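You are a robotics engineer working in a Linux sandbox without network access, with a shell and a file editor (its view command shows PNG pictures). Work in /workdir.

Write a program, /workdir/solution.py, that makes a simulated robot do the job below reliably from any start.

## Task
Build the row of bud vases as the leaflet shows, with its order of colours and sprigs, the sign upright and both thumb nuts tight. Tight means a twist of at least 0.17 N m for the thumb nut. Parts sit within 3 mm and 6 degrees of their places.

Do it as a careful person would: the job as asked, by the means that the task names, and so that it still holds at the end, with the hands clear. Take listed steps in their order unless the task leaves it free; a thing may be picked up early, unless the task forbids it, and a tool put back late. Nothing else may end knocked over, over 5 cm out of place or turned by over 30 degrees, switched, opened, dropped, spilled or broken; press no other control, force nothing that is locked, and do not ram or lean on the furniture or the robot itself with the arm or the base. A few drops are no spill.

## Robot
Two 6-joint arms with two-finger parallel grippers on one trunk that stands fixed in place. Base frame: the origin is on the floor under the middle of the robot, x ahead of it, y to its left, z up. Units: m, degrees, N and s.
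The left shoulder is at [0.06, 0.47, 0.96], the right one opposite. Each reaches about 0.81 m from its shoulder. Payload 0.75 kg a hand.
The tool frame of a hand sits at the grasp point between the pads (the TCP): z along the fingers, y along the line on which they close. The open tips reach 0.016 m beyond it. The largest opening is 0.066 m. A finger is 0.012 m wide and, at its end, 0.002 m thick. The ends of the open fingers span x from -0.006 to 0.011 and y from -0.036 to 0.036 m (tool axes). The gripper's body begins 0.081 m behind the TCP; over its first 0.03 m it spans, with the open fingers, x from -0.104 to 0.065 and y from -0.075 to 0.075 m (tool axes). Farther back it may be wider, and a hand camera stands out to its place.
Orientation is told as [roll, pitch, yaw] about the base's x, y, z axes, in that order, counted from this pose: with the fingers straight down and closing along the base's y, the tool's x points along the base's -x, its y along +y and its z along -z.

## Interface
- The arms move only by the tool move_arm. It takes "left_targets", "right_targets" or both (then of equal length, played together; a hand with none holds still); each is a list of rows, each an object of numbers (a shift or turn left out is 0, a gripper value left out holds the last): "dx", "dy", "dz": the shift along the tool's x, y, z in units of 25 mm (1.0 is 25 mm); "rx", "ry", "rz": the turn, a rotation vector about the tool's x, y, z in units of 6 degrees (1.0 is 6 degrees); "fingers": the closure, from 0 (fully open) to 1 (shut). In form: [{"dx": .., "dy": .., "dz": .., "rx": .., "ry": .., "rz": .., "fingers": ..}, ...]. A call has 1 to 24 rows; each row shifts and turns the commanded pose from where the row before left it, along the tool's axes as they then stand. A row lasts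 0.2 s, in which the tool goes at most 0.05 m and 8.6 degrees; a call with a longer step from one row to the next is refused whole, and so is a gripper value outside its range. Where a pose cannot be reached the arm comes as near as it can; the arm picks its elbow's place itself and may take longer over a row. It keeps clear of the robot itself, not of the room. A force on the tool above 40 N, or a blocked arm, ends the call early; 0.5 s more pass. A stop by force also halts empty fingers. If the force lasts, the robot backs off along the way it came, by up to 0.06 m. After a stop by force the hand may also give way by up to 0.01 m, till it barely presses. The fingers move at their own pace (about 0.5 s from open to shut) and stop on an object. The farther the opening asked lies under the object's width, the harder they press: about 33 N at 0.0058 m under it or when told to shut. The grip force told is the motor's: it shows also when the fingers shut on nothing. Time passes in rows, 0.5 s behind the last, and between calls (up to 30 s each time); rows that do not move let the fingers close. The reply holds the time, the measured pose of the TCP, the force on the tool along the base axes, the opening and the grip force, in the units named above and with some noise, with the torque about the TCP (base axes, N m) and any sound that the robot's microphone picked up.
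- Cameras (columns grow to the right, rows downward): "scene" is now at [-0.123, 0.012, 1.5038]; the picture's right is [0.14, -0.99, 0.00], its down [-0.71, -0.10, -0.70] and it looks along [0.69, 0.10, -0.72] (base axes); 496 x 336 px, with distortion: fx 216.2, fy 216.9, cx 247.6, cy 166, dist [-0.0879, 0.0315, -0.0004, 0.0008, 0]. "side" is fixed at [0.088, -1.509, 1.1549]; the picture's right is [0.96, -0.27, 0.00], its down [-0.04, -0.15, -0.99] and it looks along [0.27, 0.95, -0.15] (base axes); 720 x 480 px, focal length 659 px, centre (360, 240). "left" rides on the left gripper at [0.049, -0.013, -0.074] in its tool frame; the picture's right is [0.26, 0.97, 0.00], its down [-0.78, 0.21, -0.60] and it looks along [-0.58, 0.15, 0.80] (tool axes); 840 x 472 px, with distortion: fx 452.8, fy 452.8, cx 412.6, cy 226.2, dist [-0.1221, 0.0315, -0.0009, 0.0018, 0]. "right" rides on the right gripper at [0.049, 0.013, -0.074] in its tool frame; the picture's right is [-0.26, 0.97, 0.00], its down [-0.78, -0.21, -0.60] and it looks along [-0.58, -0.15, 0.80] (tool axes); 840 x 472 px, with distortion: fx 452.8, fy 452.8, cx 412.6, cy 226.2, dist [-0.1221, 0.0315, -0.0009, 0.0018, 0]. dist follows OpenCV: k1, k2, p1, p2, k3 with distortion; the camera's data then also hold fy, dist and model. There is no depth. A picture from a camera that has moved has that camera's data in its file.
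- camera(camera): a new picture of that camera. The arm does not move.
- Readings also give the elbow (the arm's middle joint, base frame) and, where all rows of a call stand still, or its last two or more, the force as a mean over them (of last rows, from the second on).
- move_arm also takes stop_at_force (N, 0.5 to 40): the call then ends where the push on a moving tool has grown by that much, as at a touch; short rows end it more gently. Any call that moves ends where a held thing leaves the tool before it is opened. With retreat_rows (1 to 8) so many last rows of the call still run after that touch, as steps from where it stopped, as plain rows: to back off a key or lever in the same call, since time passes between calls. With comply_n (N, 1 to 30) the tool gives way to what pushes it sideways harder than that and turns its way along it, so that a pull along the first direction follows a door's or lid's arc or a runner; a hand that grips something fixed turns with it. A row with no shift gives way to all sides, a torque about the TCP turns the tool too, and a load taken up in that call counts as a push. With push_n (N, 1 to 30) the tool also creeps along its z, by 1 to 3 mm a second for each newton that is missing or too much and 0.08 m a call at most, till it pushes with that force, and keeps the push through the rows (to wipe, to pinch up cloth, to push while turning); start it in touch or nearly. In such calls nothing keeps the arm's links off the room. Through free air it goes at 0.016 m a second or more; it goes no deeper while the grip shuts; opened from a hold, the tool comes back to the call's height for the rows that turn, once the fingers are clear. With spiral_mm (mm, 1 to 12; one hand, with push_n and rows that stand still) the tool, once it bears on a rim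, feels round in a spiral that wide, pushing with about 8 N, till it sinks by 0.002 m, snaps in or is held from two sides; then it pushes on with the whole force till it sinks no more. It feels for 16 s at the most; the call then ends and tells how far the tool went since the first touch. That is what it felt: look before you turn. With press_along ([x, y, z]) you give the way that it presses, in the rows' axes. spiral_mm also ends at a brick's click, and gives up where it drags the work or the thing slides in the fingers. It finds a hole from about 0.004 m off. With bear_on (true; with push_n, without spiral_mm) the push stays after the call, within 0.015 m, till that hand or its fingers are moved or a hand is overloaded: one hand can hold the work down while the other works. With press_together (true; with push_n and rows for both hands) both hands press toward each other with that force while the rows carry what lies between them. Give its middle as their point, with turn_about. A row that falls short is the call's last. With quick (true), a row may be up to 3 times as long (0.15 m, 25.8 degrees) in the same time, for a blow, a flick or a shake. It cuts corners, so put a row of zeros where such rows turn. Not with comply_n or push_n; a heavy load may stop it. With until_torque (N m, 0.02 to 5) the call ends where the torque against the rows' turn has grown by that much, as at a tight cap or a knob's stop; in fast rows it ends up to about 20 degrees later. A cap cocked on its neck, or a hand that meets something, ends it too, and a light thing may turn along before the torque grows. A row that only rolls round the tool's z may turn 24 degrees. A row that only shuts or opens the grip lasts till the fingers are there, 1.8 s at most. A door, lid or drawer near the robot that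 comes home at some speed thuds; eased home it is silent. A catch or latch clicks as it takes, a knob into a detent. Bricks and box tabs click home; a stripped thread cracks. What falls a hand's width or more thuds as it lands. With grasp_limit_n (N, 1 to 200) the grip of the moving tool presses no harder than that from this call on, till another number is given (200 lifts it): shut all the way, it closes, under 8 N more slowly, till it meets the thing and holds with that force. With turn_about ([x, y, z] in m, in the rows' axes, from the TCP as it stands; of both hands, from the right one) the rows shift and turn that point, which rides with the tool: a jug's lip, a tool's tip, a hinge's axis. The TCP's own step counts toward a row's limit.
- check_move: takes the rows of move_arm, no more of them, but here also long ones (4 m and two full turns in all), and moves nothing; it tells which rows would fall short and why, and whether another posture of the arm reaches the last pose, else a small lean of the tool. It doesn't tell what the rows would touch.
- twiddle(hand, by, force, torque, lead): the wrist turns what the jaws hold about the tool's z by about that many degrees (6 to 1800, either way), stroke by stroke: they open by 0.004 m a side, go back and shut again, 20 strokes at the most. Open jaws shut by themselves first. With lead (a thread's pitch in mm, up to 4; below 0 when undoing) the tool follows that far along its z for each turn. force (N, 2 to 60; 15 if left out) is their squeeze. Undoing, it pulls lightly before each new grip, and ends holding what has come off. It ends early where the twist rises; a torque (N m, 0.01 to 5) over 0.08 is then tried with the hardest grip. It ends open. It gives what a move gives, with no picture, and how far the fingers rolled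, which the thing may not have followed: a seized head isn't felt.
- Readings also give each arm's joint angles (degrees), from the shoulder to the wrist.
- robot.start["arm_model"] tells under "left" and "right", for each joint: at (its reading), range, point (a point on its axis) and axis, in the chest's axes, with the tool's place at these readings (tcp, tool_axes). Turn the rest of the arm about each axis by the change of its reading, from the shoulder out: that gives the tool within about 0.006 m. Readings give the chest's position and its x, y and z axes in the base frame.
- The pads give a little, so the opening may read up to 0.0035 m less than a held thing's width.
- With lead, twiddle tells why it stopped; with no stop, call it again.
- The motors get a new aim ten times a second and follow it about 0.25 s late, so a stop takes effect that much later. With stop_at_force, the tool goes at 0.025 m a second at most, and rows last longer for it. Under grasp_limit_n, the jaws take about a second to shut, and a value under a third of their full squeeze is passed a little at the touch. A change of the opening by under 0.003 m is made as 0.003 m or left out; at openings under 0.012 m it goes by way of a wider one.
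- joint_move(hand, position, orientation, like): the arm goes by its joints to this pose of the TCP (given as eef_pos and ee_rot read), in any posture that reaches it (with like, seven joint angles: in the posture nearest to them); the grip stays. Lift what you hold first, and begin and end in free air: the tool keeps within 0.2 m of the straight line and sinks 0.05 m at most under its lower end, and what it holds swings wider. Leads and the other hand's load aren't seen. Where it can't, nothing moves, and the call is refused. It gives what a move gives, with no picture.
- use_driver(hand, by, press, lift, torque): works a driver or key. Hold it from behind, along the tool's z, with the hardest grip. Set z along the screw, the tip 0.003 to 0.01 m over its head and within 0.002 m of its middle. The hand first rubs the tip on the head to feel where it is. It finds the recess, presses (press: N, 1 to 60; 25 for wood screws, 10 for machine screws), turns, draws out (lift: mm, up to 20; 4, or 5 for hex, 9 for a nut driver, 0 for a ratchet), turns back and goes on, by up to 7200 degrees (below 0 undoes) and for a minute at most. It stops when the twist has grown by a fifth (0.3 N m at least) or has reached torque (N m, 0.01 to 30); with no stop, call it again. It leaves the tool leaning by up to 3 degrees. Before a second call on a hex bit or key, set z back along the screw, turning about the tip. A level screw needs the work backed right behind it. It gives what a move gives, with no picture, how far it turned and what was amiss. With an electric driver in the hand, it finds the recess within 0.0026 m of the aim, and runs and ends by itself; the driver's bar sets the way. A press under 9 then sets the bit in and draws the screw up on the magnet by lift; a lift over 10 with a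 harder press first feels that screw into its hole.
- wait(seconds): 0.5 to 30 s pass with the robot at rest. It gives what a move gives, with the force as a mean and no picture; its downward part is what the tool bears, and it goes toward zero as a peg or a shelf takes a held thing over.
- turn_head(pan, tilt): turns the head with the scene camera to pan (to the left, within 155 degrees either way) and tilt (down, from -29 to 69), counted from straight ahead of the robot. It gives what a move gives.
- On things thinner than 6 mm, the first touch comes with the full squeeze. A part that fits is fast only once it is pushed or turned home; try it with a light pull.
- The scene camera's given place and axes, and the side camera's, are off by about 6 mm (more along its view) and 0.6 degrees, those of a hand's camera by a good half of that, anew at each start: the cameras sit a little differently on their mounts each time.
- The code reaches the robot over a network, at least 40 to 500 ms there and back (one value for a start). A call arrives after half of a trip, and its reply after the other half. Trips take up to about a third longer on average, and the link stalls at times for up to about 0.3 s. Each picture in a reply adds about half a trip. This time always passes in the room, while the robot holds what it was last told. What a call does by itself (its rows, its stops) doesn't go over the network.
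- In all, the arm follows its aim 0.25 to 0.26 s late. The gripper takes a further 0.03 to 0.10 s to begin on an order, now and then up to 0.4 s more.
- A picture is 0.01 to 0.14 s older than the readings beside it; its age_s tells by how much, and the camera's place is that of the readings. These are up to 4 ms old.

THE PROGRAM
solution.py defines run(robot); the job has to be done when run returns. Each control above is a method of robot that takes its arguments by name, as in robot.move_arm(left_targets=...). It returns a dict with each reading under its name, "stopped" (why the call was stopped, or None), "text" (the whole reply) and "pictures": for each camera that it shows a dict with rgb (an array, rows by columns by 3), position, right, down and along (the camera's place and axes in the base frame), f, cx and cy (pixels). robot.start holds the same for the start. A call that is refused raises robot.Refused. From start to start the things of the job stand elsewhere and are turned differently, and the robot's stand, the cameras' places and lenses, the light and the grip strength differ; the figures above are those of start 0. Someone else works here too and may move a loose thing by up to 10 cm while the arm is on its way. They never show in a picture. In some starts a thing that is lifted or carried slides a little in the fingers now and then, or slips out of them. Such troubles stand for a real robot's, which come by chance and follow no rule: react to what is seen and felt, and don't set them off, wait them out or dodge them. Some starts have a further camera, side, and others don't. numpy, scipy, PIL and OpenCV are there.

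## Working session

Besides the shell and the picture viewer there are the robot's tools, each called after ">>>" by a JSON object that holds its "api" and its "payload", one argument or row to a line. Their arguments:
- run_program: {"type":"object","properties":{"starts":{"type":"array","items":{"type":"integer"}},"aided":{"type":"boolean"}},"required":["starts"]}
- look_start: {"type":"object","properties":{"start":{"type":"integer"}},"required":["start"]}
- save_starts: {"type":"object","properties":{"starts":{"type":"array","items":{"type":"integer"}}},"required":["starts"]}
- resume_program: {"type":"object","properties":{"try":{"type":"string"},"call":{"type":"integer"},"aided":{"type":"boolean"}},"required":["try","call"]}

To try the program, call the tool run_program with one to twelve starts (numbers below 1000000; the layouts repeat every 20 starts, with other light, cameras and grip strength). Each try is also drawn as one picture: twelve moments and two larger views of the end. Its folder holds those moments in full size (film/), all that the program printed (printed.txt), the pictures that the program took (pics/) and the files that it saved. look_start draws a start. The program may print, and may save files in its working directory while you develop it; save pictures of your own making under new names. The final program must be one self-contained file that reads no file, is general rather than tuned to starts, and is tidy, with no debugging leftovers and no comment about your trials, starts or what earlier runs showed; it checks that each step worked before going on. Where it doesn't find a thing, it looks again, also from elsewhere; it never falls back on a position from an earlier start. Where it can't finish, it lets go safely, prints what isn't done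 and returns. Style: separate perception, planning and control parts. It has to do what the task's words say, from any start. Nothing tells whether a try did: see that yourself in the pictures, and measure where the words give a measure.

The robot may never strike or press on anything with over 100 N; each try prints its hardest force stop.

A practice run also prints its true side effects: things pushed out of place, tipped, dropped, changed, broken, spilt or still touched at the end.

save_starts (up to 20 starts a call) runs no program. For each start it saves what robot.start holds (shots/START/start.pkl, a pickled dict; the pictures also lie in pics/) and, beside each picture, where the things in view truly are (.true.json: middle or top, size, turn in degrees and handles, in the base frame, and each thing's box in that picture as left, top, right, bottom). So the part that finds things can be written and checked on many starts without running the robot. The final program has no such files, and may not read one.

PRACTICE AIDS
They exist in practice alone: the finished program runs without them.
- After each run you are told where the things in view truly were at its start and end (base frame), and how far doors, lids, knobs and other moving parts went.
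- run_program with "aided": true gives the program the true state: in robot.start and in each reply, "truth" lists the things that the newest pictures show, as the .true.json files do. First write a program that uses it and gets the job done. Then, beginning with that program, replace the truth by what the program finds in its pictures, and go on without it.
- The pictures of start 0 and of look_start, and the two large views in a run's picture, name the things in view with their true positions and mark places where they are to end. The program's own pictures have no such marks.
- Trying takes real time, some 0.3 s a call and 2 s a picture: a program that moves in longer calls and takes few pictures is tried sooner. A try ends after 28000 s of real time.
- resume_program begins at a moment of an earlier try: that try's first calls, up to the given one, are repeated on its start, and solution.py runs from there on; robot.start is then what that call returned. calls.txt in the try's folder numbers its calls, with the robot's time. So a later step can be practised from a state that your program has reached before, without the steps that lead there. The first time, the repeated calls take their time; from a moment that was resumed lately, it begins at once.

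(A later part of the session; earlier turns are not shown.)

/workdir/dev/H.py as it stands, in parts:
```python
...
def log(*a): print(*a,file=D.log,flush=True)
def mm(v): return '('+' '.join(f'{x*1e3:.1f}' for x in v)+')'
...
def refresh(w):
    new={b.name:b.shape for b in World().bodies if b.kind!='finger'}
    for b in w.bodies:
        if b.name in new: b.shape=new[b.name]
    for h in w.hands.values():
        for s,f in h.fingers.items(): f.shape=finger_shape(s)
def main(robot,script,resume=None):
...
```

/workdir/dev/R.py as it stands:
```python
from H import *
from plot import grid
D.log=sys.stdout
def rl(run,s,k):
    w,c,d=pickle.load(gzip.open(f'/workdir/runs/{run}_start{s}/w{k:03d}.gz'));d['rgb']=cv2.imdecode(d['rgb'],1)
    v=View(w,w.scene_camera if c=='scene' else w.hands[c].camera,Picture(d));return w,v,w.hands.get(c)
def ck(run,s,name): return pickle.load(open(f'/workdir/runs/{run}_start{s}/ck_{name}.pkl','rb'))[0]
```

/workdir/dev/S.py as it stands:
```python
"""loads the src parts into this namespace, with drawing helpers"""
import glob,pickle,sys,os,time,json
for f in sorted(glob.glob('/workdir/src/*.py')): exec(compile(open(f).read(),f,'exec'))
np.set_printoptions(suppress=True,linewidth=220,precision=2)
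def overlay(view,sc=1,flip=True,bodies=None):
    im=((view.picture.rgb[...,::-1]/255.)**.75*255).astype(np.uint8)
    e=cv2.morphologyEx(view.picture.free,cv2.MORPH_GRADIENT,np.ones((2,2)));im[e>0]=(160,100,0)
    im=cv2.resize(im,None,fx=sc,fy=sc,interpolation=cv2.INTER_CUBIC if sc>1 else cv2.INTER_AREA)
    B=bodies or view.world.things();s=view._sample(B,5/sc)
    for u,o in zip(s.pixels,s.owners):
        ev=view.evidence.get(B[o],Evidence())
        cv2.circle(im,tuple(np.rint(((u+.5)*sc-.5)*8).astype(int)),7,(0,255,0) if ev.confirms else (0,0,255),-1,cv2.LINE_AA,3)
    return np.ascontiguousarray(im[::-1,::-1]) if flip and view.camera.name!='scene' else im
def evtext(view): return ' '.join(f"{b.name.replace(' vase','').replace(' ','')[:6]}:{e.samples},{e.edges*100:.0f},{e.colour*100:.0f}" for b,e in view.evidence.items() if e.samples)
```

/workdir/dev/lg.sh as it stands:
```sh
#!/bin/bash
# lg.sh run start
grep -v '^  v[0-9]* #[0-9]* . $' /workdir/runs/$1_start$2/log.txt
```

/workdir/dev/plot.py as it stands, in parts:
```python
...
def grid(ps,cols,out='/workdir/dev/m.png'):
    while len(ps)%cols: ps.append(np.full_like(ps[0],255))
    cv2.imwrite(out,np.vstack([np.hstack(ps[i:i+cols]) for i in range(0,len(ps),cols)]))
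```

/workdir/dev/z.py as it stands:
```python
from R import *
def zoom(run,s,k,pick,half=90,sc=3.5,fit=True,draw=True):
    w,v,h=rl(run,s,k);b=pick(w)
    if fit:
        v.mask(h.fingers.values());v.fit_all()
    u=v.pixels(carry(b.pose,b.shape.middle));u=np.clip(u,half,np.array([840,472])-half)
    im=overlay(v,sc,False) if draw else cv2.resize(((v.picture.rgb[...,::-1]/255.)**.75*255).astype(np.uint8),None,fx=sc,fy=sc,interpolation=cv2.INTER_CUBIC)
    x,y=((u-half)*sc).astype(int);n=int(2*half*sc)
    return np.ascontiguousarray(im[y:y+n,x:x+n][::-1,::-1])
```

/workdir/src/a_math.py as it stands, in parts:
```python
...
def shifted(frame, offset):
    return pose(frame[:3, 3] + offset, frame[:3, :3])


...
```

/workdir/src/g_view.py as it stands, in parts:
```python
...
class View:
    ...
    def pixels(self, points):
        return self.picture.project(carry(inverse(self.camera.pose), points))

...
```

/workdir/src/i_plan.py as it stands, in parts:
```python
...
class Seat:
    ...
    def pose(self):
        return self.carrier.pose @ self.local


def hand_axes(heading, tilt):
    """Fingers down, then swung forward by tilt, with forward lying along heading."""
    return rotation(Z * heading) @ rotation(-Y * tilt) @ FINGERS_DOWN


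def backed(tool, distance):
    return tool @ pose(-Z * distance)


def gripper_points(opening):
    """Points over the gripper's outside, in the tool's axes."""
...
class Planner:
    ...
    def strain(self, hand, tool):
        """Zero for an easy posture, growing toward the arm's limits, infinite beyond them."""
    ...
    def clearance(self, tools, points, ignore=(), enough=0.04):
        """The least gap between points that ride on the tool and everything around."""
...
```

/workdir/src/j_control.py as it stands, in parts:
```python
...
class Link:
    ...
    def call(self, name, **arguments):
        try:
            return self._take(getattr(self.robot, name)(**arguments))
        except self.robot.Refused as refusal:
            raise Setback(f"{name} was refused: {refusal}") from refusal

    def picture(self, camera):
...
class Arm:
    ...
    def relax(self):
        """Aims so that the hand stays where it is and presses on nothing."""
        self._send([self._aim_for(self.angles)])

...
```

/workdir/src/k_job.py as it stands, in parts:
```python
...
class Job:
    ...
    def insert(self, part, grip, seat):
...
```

>>> {"api": "resume_program", "payload": {
  "try": "015_start3",
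  "call": 438
}}

```text
start 3: the program ran to its end; ended at 1102 s after 83 calls; force stops 0; side effects: vr knob0 is still touched; picture: runs/017_start3/film.png
truly, at the start (base frame, m): vase stand base middle [0.457, 0.022, 0.761], turned -90.0 degrees; square post middle [0.492, -0.243, 0.799], turned -90.0 degrees; square post middle [0.492, -0.323, 0.799], turned -90.0 degrees; red bud vase middle [0.582, 0.277, 0.796], turned -90.0 degrees; money plant sprig middle [0.656, -0.235, 0.835], turned -90.0 degrees; orange bud vase middle [0.497, 0.277, 0.796], turned -40.0 degrees; yellow silk flower middle [0.58, -0.231, 0.824], turned -90.0 degrees; white bud vase middle [0.582, 0.342, 0.796], turned 10.0 degrees; money plant sprig middle [0.656, -0.295, 0.835], turned -90.0 degrees; green bud vase middle [0.497, 0.407, 0.796], turned 60.0 degrees; yellow silk flower middle [0.58, -0.291, 0.824], turned -90.0 degrees; blue bud vase middle [0.582, 0.407, 0.796], turned 110.0 degrees; money plant sprig middle [0.656, -0.355, 0.835], turned -90.0 degrees; purple bud vase middle [0.497, 0.342, 0.796], turned 160.0 degrees; yellow silk flower middle [0.58, -0.351, 0.824], turned -90.0 degrees; neck rail middle [0.587, 0.022, 0.768], turned -90.0 degrees
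truly, at the end (base frame, m): vase stand base middle [0.457, 0.021, 0.761], turned -90.0 degrees; square post middle [0.469, 0.198, 0.805], turned 90.0 degrees; square post middle [0.467, -0.159, 0.806], turned -90.0 degrees; red bud vase middle [0.469, 0.157, 0.811], turned -131.0 degrees; money plant sprig middle [0.656, -0.235, 0.835], turned -90.0 degrees; orange bud vase middle [0.463, 0.1, 0.813], turned -60.0 degrees; yellow silk flower middle [0.58, -0.23, 0.824], turned -90.0 degrees; white bud vase middle [0.464, 0.046, 0.813], turned -36.0 degrees; money plant sprig middle [0.656, -0.295, 0.835], turned -90.0 degrees; green bud vase middle [0.465, -0.008, 0.812], turned 53.0 degrees; yellow silk flower middle [0.58, -0.29, 0.824], turned -90.0 degrees; blue bud vase middle [0.466, -0.062, 0.812], turned 82.0 degrees; money plant sprig middle [0.656, -0.355, 0.835], turned -90.0 degrees; purple bud vase middle [0.467, -0.116, 0.812], turned -172.0 degrees; yellow silk flower middle [0.58, -0.35, 0.824], turned -90.0 degrees; neck rail middle [0.458, 0.016, 0.857], turned -88.0 degrees
```

```bash
cd /workdir; dev/lg.sh 017 3 | grep -v '^  v' | cut -c1-250
```

```text
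start (-0.6 0.6 5.0) [-6.9, -3.9, 5.6] [0.02, -0.08, -0.07] 0.0219 6.8
rolled (1.1 0.6 4.3) [-2.6, -1.5, 3.3] [-0.01, 0.06, 0.1] 0.0219 164.1
nut (-0.1 -0.2 6.4)(0.1 0.0 -0.0)
set (0.1 -0.4 6.3) [12.7, 9.6, -1.6] [0.1, -0.04, 0.09] 0.0318 -165.3
shut (1.1 -0.2 6.6) [0.8, 0.5, 0.0] [0.06, -0.13, -0.05] 0.0234 -165.1
rolled (-0.7 0.4 7.0) [-4.1, -3.8, 0.1] [0.11, -0.03, 0.07] 0.0234 164.0
nut (-0.1 -0.3 5.7)(0.1 0.0 0.0)
set (-0.0 -1.1 6.1) [1.6, -1.2, -2.2] [0.0, 0.08, 0.07] 0.0324 -163.9
shut (0.4 -0.1 5.9) [11.3, 9.3, 0.9] [-0.01, 0.18, -0.02] 0.0234 -163.9
rolled (-1.6 0.2 6.3) [-2.7, -1.3, -0.5] [0.0, -0.08, 0.12] 0.0234 163.1
nut (-0.1 -0.3 4.9)(0.0 0.0 0.0)
set (-0.3 -0.8 5.3) [1.4, 0.9, 0.3] [-0.03, -0.03, 0.01] 0.0324 -164.7
shut (-0.3 -1.2 5.5) [-4.5, -3.0, 0.5] [0.14, -0.04, 0.08] 0.0228 -164.6
rolled (-1.0 -0.0 6.8) [-0.8, 0.0, -0.2] [-0.07, 0.04, 0.15] 0.0228 164.2
nut (-0.2 -0.3 3.9)(0.0 0.1 0.0)
set (-0.6 -1.4 4.4) [-4.2, -2.6, -1.8] [-0.01, -0.15, -0.04] 0.0318 -165.1
shut (0.2 0.2 4.4) [8.1, 6.6, -0.1] [-0.03, 0.12, -0.06] 0.0231 -165.3
rolled (-1.9 -0.2 4.3) [2.6, 2.6, -1.0] [-0.1, 0.07, 0.16] 0.0231 164.1
nut (-0.2 -0.3 3.0)(0.0 0.1 0.0)
set (-0.1 -0.6 3.5) [-7.0, -4.5, 1.0] [0.06, -0.01, -0.15] 0.0321 -165.7
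shut (-0.3 -0.9 3.5) [-3.4, -2.1, -0.1] [0.12, 0.03, 0.03] 0.0237 -165.6
rolled (-0.3 0.5 3.3) [-0.1, 0.6, 0.5] [-0.13, -0.05, 0.15] 0.0237 163.3
nut (-0.3 -0.3 2.2)(0.0 0.1 0.0)
set (-1.3 -1.2 2.1) [-3.3, -2.7, -1.9] [-0.01, -0.07, 0.08] 0.0315 -165.4
shut (-0.1 -0.2 2.1) [9.9, 7.7, 0.2] [-0.1, 0.03, 0.03] 0.0231 -165.4
rolled (-1.8 0.5 2.8) [1.3, 0.2, 0.6] [0.09, 0.15, 0.14] 0.0231 163.7
nut (-0.3 -0.3 1.1)(0.0 0.2 0.0)
set (-1.2 -0.4 1.2) [2.5, 0.2, 3.3] [-0.03, 0.1, 0.05] 0.0321 -164.5
shut (-1.4 -0.4 0.7) [6.6, 3.9, 0.5] [0.04, 0.08, 0.11] 0.0228 -164.4
#499 move_arm stopped in row 17 (right hand): the held thing left the tool; the commanded pose is now the measured one {'stopped in row 17 (right hand)': 'the held thing left the tool; the commanded pose is now the measured one'}
rolled (-1.3 6.5 5.1) [-1.6, -1.4, -0.5] [-0.1, 0.03, -0.03] 0.0 157.8
== snug call 499 t 1073.9
nut (-0.3 -0.3 1.2)(0.0 0.2 0.0)
still (-0.5 7.1 5.4) [-1.1, -0.3, -1.0] [-0.08, 0.0, 0.0] 0.0 157.8
soft (0.0 7.5 5.4) [1.1, 1.0, -0.4] [-0.05, 0.05, 0.16] 0.0 159.4
soft (0.3 7.6 5.6) [0.7, 1.4, 0.4] [-0.1, 0.06, 0.16] 0.0 160.9
soft (0.6 7.6 5.7) [-2.5, -1.4, -0.5] [0.12, -0.03, 0.08] 0.0 163.4
soft (1.3 8.1 5.7) [9.5, 7.4, 3.0] [-0.01, 0.09, 0.12] 0.0 165.1
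hard (1.4 8.0 5.6) [9.6, 6.9, 1.8] [-0.07, 0.05, 0.16] 0.0 165.1
hard (0.2 7.4 6.5) [-7.5, -5.8, -2.1] [0.1, -0.1, 0.11] 0.0 166.2
hard (0.7 7.8 6.6) [2.6, 1.8, 0.8] [-0.07, 0.09, 0.1] 0.0 167.3
hard (0.7 7.7 6.5) [-0.9, -0.2, -0.2] [0.15, -0.04, 0.08] 0.0 168.4
hard (1.2 8.3 6.0) [10.3, 6.9, 1.2] [-0.08, 0.05, 0.1] 0.0 169.2
hard (0.2 8.0 6.2) [-3.7, -2.0, -1.1] [0.05, -0.14, 0.13] 0.0 170.4
hard (0.8 8.3 6.2) [6.1, 4.2, 0.9] [-0.07, 0.04, 0.09] 0.0 171.0
hard (0.0 7.9 6.2) [-1.1, -1.4, -0.6] [-0.05, -0.02, 0.14] 0.0 172.2
hard (0.8 8.0 6.1) [2.4, 2.1, 1.4] [0.06, 0.02, 0.03] 0.0 173.5
hard (0.2 7.9 6.2) [-4.2, -2.9, -1.3] [0.04, -0.17, 0.13] 0.0 175.3
hard (-0.1 7.8 6.5) [-6.5, -3.9, -1.7] [0.06, -0.18, 0.09] 0.0 175.3
hard (0.7 8.0 6.6) [0.5, 1.8, -0.8] [-0.12, 0.04, 0.07] 0.0 175.3
hard (0.9 7.8 6.7) [-1.4, -0.6, -0.9] [0.05, -0.16, 0.11] 0.0 175.3
hard (1.3 7.4 6.6) [-2.7, 0.6, -0.9] [0.03, -0.18, 0.03] 0.0 175.2
hard (2.6 6.7 6.9) [-1.2, 1.7, -0.3] [0.09, -0.18, 0.1] 0.0 175.3
nut (-0.4 -0.3 1.3)(-0.0 0.2 0.0)
end call 521 t 1100.7
```

```bash
cd /workdir; ls runs/017_start3/film; python3 - <<'E'
import cv2,glob,numpy as np
f=sorted(glob.glob('runs/017_start3/film/*'))
a=[cv2.resize(cv2.imread(x)[110:260,170:470],(672,336),interpolation=cv2.INTER_CUBIC) for x in (f[-4],f[-1])]
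b=[cv2.resize(cv2.imread(f'runs/{r}_start3/v{k:03d}.jpg'),(672,378)) for r,k in (('017',99),('017',100),('016',99),('016',100))]
cv2.imwrite('dev/m.png',np.vstack([np.hstack(a),np.hstack(b[:2]),np.hstack(b[2:])]))
E
grep -E '^(499) ' runs/017_start3/text.txt | sed 's/left_eef.*right_eef_pos/right_eef_pos/; s/chest position.*tilt//' | cut -c1-900; grep -i -c 'sound\|heard\|crack\|click' runs/01[567]_start3/text.txt
```

```text
00_924s.png
01_924s.png
02_975s.png
03_975s.png
04_975s.png
05_1028s.png
06_1028s.png
07_1083s.png
08_1083s.png
09_1083s.png
10_1102s.png
11_1102s.png
499 move_arm clock: 1073.9 | right_eef_pos: [0.4696, -0.1477, 0.8705] | right_ee_rot: [1.7, 0.5, -118.6] | right_force: [-1.6, -1.4, -0.5] | right_wrist_torque: [-0.1, 0.03, -0.03] | right_grip_width: 0.0 | right_grasp_force: 23.0 | right_joint angles: [38.7, 37.9, 0.0, 69.6, -1.4, 71.4, 157.7] | right_elbow: [0.2398, -0.3251, 1.16] | right joints allow a turn about the tool's z of: [10.0, -330.0] | : [0.0, 48.0] | stopped in row 17 (right hand): the held thing left the tool; the commanded pose is now the measured one
runs/015_start3/text.txt:0
runs/016_start3/text.txt:0
runs/017_start3/text.txt:0
```

View /workdir/dev/m.png

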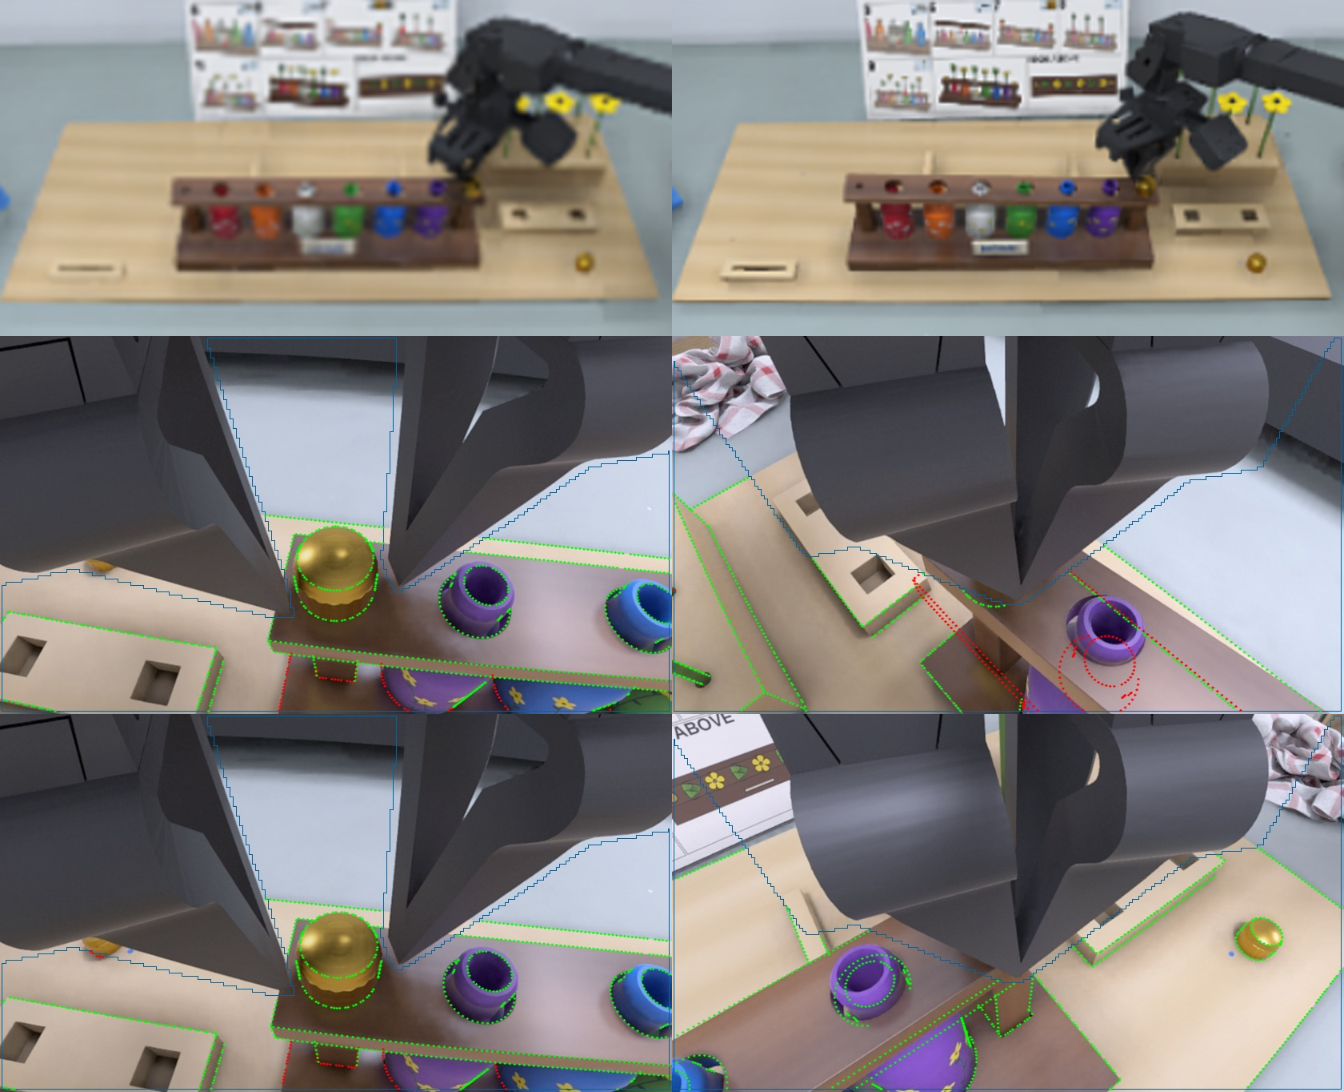

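```bash
cd /workdir
cat > solution.py <<'E'
import sys; sys.path.insert(0,'/workdir/dev')
from H import *
def script(j):
    w=j.world;R=w.hands['right'];p=w.posts[1]
    def st(t): log(t,mm(R.at(0,0,19)[:3,3]-p.at(0,0,92.5)[:3,3]),j.link.readings['right_wrist_torque'][2],R.opening,j.link.readings['right_grasp_force'],round(R.readings[5]/DEG,1))
    j.link.call('move_arm',right_targets=[{'fingers':1}]*3,grasp_limit_n=30);st('hard')
    for k in range(12):
        s=j.link.call('move_arm',right_targets=[{'rz':.7}]*7,until_torque=.1)['stopped'];st('turn')
        if s: break
    for k in range(2): j.link.call('move_arm',right_targets=[{'rz':0}]*2);st('still')
    for k in range(16):
        s=j.link.call('move_arm',right_targets=[{'rz':.25 if k<12 else 1}])['stopped'];st('step')
        if s: break
def run(robot): main(robot,script,('017','snug'))
E
```

```text
(no output)
```

>>> {"api": "resume_program", "payload": {
  "try": "017_start3",
  "call": 498
}}

```text
start 3: the program ran to its end; ended at 1096 s after 21 calls; force stops 0; side effects: vr knob0 is still touched; picture: runs/018_start3/film.png
truly, at the start (base frame, m): vase stand base middle [0.457, 0.022, 0.761], turned -90.0 degrees; square post middle [0.492, -0.243, 0.799], turned -90.0 degrees; square post middle [0.492, -0.323, 0.799], turned -90.0 degrees; red bud vase middle [0.582, 0.277, 0.796], turned -90.0 degrees; money plant sprig middle [0.656, -0.235, 0.835], turned -90.0 degrees; orange bud vase middle [0.497, 0.277, 0.796], turned -40.0 degrees; yellow silk flower middle [0.58, -0.231, 0.824], turned -90.0 degrees; white bud vase middle [0.582, 0.342, 0.796], turned 10.0 degrees; money plant sprig middle [0.656, -0.295, 0.835], turned -90.0 degrees; green bud vase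 middle [0.497, 0.407, 0.796], turned 60.0 degrees; yellow silk flower middle [0.58, -0.291, 0.824], turned -90.0 degrees; blue bud vase middle [0.582, 0.407, 0.796], turned 110.0 degrees; money plant sprig middle [0.656, -0.355, 0.835], turned -90.0 degrees; purple bud vase middle [0.497, 0.342, 0.796], turned 160.0 degrees; yellow silk flower middle [0.58, -0.351, 0.824], turned -90.0 degrees; neck rail middle [0.587, 0.022, 0.768], turned -90.0 degrees
truly, at the end (base frame, m): vase stand base middle [0.457, 0.022, 0.761], turned -90.0 degrees; square post middle [0.47, 0.199, 0.805], turned 90.0 degrees; square post middle [0.469, -0.155, 0.806], turned -92.0 degrees; red bud vase middle [0.47, 0.157, 0.811], turned -130.0 degrees; money plant sprig middle [0.656, -0.235, 0.835], turned -90.0 degrees; orange bud vase middle [0.47, 0.104, 0.811], turned -58.0 degrees; yellow silk flower middle [0.58, -0.23, 0.824], turned -90.0 degrees; white bud vase middle [0.47, 0.049, 0.811], turned -37.0 degrees; money plant sprig middle [0.656, -0.295, 0.835], turned -90.0 degrees; green bud vase middle [0.47, -0.006, 0.811], turned 51.0 degrees; yellow silk flower middle [0.58, -0.29, 0.824], turned -90.0 degrees; blue bud vase middle [0.47, -0.059, 0.811], turned 82.0 degrees; money plant sprig middle [0.656, -0.355, 0.835], turned -90.0 degrees; purple bud vase middle [0.469, -0.112, 0.811], turned -172.0 degrees; yellow silk flower middle [0.58, -0.35, 0.824], turned -90.0 degrees; neck rail middle [0.47, 0.023, 0.843], turned -90.0 degrees
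```

```bash
cd /workdir; dev/lg.sh 018 3 | grep -v '^  v' | cut -c1-250
```

```text
hard (-2.4 0.1 0.8) 0.03 0.0222 27.0 -164.4
turn (-2.6 0.7 1.0) 0.16 0.0222 26.4 -135.4
#502 move_arm stopped in row 6 (right hand): the torque grew by the amount asked; the commanded pose is now the measured one {'stopped in row 6 (right hand)': 'the torque grew by the amount asked; the commanded pose is now the measured one'}
turn (-3.0 1.4 1.2) -0.26 0.0222 26.8 -114.9
still (-3.0 1.4 1.1) -0.17 0.0222 26.9 -115.0
still (-3.0 1.4 1.1) -0.16 0.0222 26.6 -115.0
step (-3.0 1.5 1.1) 0.16 0.0222 27.0 -114.5
step (-3.0 1.5 1.0) 0.49 0.0222 27.1 -113.3
step (-3.2 1.6 1.0) 0.49 0.0222 26.9 -112.0
step (-3.2 1.7 1.0) 0.49 0.0222 26.6 -110.2
step (-3.3 1.6 1.0) 0.51 0.0222 27.4 -109.2
step (-3.4 1.7 1.1) 0.6 0.0219 26.6 -108.1
step (-3.4 1.8 1.0) 0.64 0.0219 26.2 -106.6
step (-3.5 1.7 1.0) 0.64 0.0219 26.8 -104.7
step (-3.3 1.6 1.0) 0.59 0.0219 26.2 -103.3
step (-3.3 1.8 0.9) 0.66 0.0219 26.3 -101.8
step (-3.3 1.7 0.9) 0.68 0.0219 26.4 -100.3
step (-3.4 1.5 0.9) 0.71 0.0219 26.1 -98.7
step (-2.6 0.7 0.6) 0.5 0.0222 27.8 -92.6
step (-2.0 -0.3 0.7) 0.51 0.0228 28.8 -86.8
step (-1.3 -1.6 0.4) 0.41 0.0231 29.5 -80.4
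step (-0.6 -2.6 0.8) 0.28 0.0225 27.6 -74.4
end call 520 t 1095.8
```

```bash
cd /workdir
cd dev; cat > t9.py <<'E'
from R import *
j=ck('014',3,'railed');w=j.world;refresh(w);R=w.hands['right'];P=j.planner
pts=gripper_points(.016)
def table(p,ign,hs,h=112,hand=R):
    print('     ',' '.join(f'{x:5d}' for x in hs))
    for t in (35,45,55,65,75,85,95):
        row=[]
        for x in hs:
            T=pose(p+Z*h*MM,hand_axes(x*DEG,t*DEG))@pose(-PAD);s=max(P.strain(hand,T),P.strain(hand,shifted(T,Z*.09)))
            row.append(f'{P.clearance([T,backed(T,.03)],pts,ign)*1e3:4.0f}'+('x' if s==np.inf else ' '))
        print(f'{t:5d}',' '.join(row))
S_=w.sprigs
for k in (2,1,0): print('plant',k,mm(S_[k].position));table(S_[k].position,S_[k:3],range(-15,121,10))
for k in (0,1,2): print('vase',k);table(w.vases[k].position+Z*.004,[],range(30,101,10))
E
python3 t9.py; python3 -c "
from z import *
ims=[]
for r,k,h in (('010',72,70),('008',7,70),('008',8,70)):
    w,v,_=rl(r,3,k);u=v.pixels(w.sprigs[0].at(0,0,140)[:3,3]);u=np.clip(u,h,np.array([840,472])-h);x,y=(u-h).astype(int)
    ims.append(cv2.resize(v.picture.rgb[y:y+2*h,x:x+2*h,::-1][::-1,::-1],(430,430),interpolation=cv2.INTER_CUBIC))
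grid(ims,3)"
```

```text
plant 2 (653.4 -357.0 747.7)
        -15    -5     5    15    25    35    45    55    65    75    85    95   105   115
   35    1     2     2     0    -4    -4     2    11    16    22    25x   20x   12x    5x
   45   -4    -3    -4x   -4x   -4    -3     5    10    17    23    25x   16x    7x   -5x
   55   -3    -2    -2x   -4x   -4    -1     2    10    19    23    26    13x    1x  -12x
   65   -2    -2x   -1x   -4x   -4x   -3x    3    11    18    26    22     9x   -3x  -15x
   75   -1x   -0x   -1x   -3x   -3x    1x    7    11    15    15    15     5x   -7x  -17x
   85   -2x   -2x   -1x   -2x   -2x   -1x   -1x   -1    -1    -1    -1    -1x  -11x  -20x
   95    1x    2x    1x   -1x  -10x  -19x  -19x  -19x  -19   -19   -19   -19x  -19x  -23x
plant 1 (653.0 -296.9 747.7)
        -15    -5     5    15    25    35    45    55    65    75    85    95   105   115
   35    1     3     3    -0    -4    -4    -4    -3     5     8    15x   20x   12x    5x
   45   -4    -3    -4    -4x   -4    -4    -2    -1     0     4    10x   10x    7x   -6x
   55   -3    -2    -2x   -4x   -4x   -1    -2    -4    -3    -2    -2    10x   -1x  -17x
   65   -2    -2x   -1x   -4x   -4x   -3x   -3    -1    -2    -2    -2     8x   -9x  -26x
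   75   -1    -0x   -2x   -3x   -3x   -1x   -4x   -1    -0    -0    -0     4x  -17x  -35x
   85   -2x   -2x   -1x   -2x   -2x   -2x   -1x   -1x   -1     2     2    -2x  -21x  -38x
   95    0x    2x    1x   -1x   -2x   -2x   -2x   -1x    0    -4    -3    -7x  -26x  -41x
plant 0 (652.9 -237.1 747.7)
        -15    -5     5    15    25    35    45    55    65    75    85    95   105   115
   35    2     2     3    -0    -4    -4    -4    -3     5     8x   15x   20x   12x    5x
   45   -4    -3    -4    -4    -4    -4    -2    -1    -0     2    10x   10x    7x   -6x
   55   -4    -4    -4    -4x   -4x   -1    -2    -4    -3    -2    -2     6x   -1x  -17x
   65   -4    -2    -4x   -4x   -4x   -3x   -3    -1    -2    -2    -2    -4x  -10x  -27x
   75   -2    -0x   -1x   -3x   -3x   -1x   -4x   -1    -0    -0    -0    -2x  -17x  -35x
   85   -2x   -2x   -1x   -2x   -2x   -2x   -1x   -1x   -1    -1     1    -2x  -24x  -42x
   95   -3x    3x    1x   -1x   -2x   -2x   -2x   -1x    0x    1     1    -9x  -29x  -47x
vase 0
         30    40    50    60    70    80    90   100
   35   14x   14x   14x   14x   14x   14x   14x   14x
   45   14x   13x   13x   13x   13x   13x   13x   13x
   55   14x   14x   14x   14x   14x   14x   14x   14x
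   65   14x   14    14x   12x    7     2     4x    3x
   75   15    15    13x    9x   -5x   -5    -5x   -5x
   85   13    10x    8x    4x    1x   -5x   -2    -2x
   95   11x    4x   -2x   -0x   -2x   -5x   -5x   -5x
vase 1
         30    40    50    60    70    80    90   100
   35   14x   14x   14x   14x   14x   14x   14x   14x
   45   13x   14    14    13    13    13x   13x   13x
   55   14    14    14x   14x   14    14    14    14x
   65   14    14    14x   12x    6     2     4     3x
   75   15    15x   13x    9x   -5x   -5    -5    -5 
   85   13x   10x    7x    3x    1x   -4x   -1    -2 
   95   11x    4x   -2x   -1x   -2x   -5x   -5x   -5 
vase 2
         30    40    50    60    70    80    90   100
   35   14    14    14    14    14    14    14x   14x
   45   14    14    14    14    14    14    14    14x
   55   14    14    14x   14x   14    14    14    14 
   65   14    14x   14x   12x    5     1     3     2 
   75   15x   15x   13x    8x   -5x   -5    -5    -5 
   85   12x   10x    8x    3x    1x   -4x   -2    -2 
   95   10x    4x   -2x   -1x   -2x   -5x   -5x   -5 
```

View /workdir/dev/m.png

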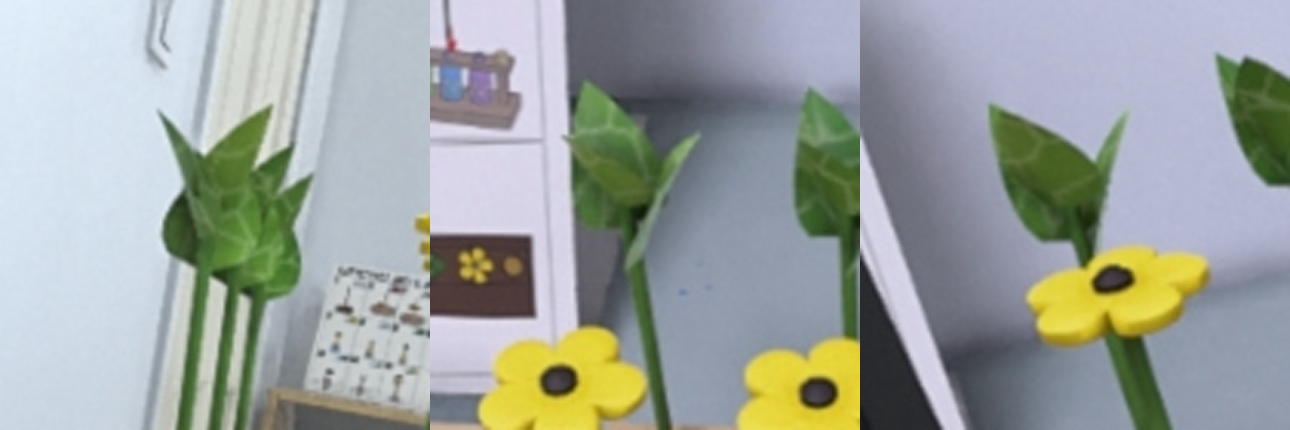

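```bash
cd /workdir; ls; wc -l src/*.py dev/*.py
```

```text
dev
pics
runs
shots
solution.py
src
start0
   106 src/a_math.py
   151 src/b_shape.py
    83 src/c_kinematics.py
   100 src/d_kit.py
   183 src/e_world.py
   106 src/f_picture.py
   284 src/g_view.py
    47 src/h_eyes.py
   189 src/i_plan.py
   187 src/j_control.py
   126 src/k_job.py
    67 dev/H.py
     7 dev/R.py
    14 dev/S.py
     7 dev/a1.py
    18 dev/a10.py
     9 dev/a11.py
    26 dev/a12.py
    14 dev/a13.py
     9 dev/a14.py
    11 dev/a15.py
    10 dev/a16.py
    20 dev/a2.py
    20 dev/a3.py
     9 dev/a4.py
     6 dev/a5.py
    19 dev/a6.py
    43 dev/a7.py
    32 dev/a8.py
    54 dev/a9.py
    32 dev/ba.py
    18 dev/e1.py
     9 dev/g1.py
    18 dev/g2.py
    24 dev/g3.py
    27 dev/geo.py
    35 dev/lib0.py
    88 dev/lib1.py
    19 dev/m1.py
    23 dev/m2.py
    28 dev/m3.py
    11 dev/m4.py
     8 dev/m5.py
    13 dev/mont.py
    69 dev/off.py
    20 dev/plot.py
     2 dev/sub.py
    13 dev/summ.py
    24 dev/t1.py
    44 dev/t2.py
    10 dev/t3.py
    12 dev/t4.py
    11 dev/t5.py
    16 dev/t6.py
    14 dev/t7.py
     8 dev/t8.py
    14 dev/t9.py
     9 dev/z.py
  2576 total
```

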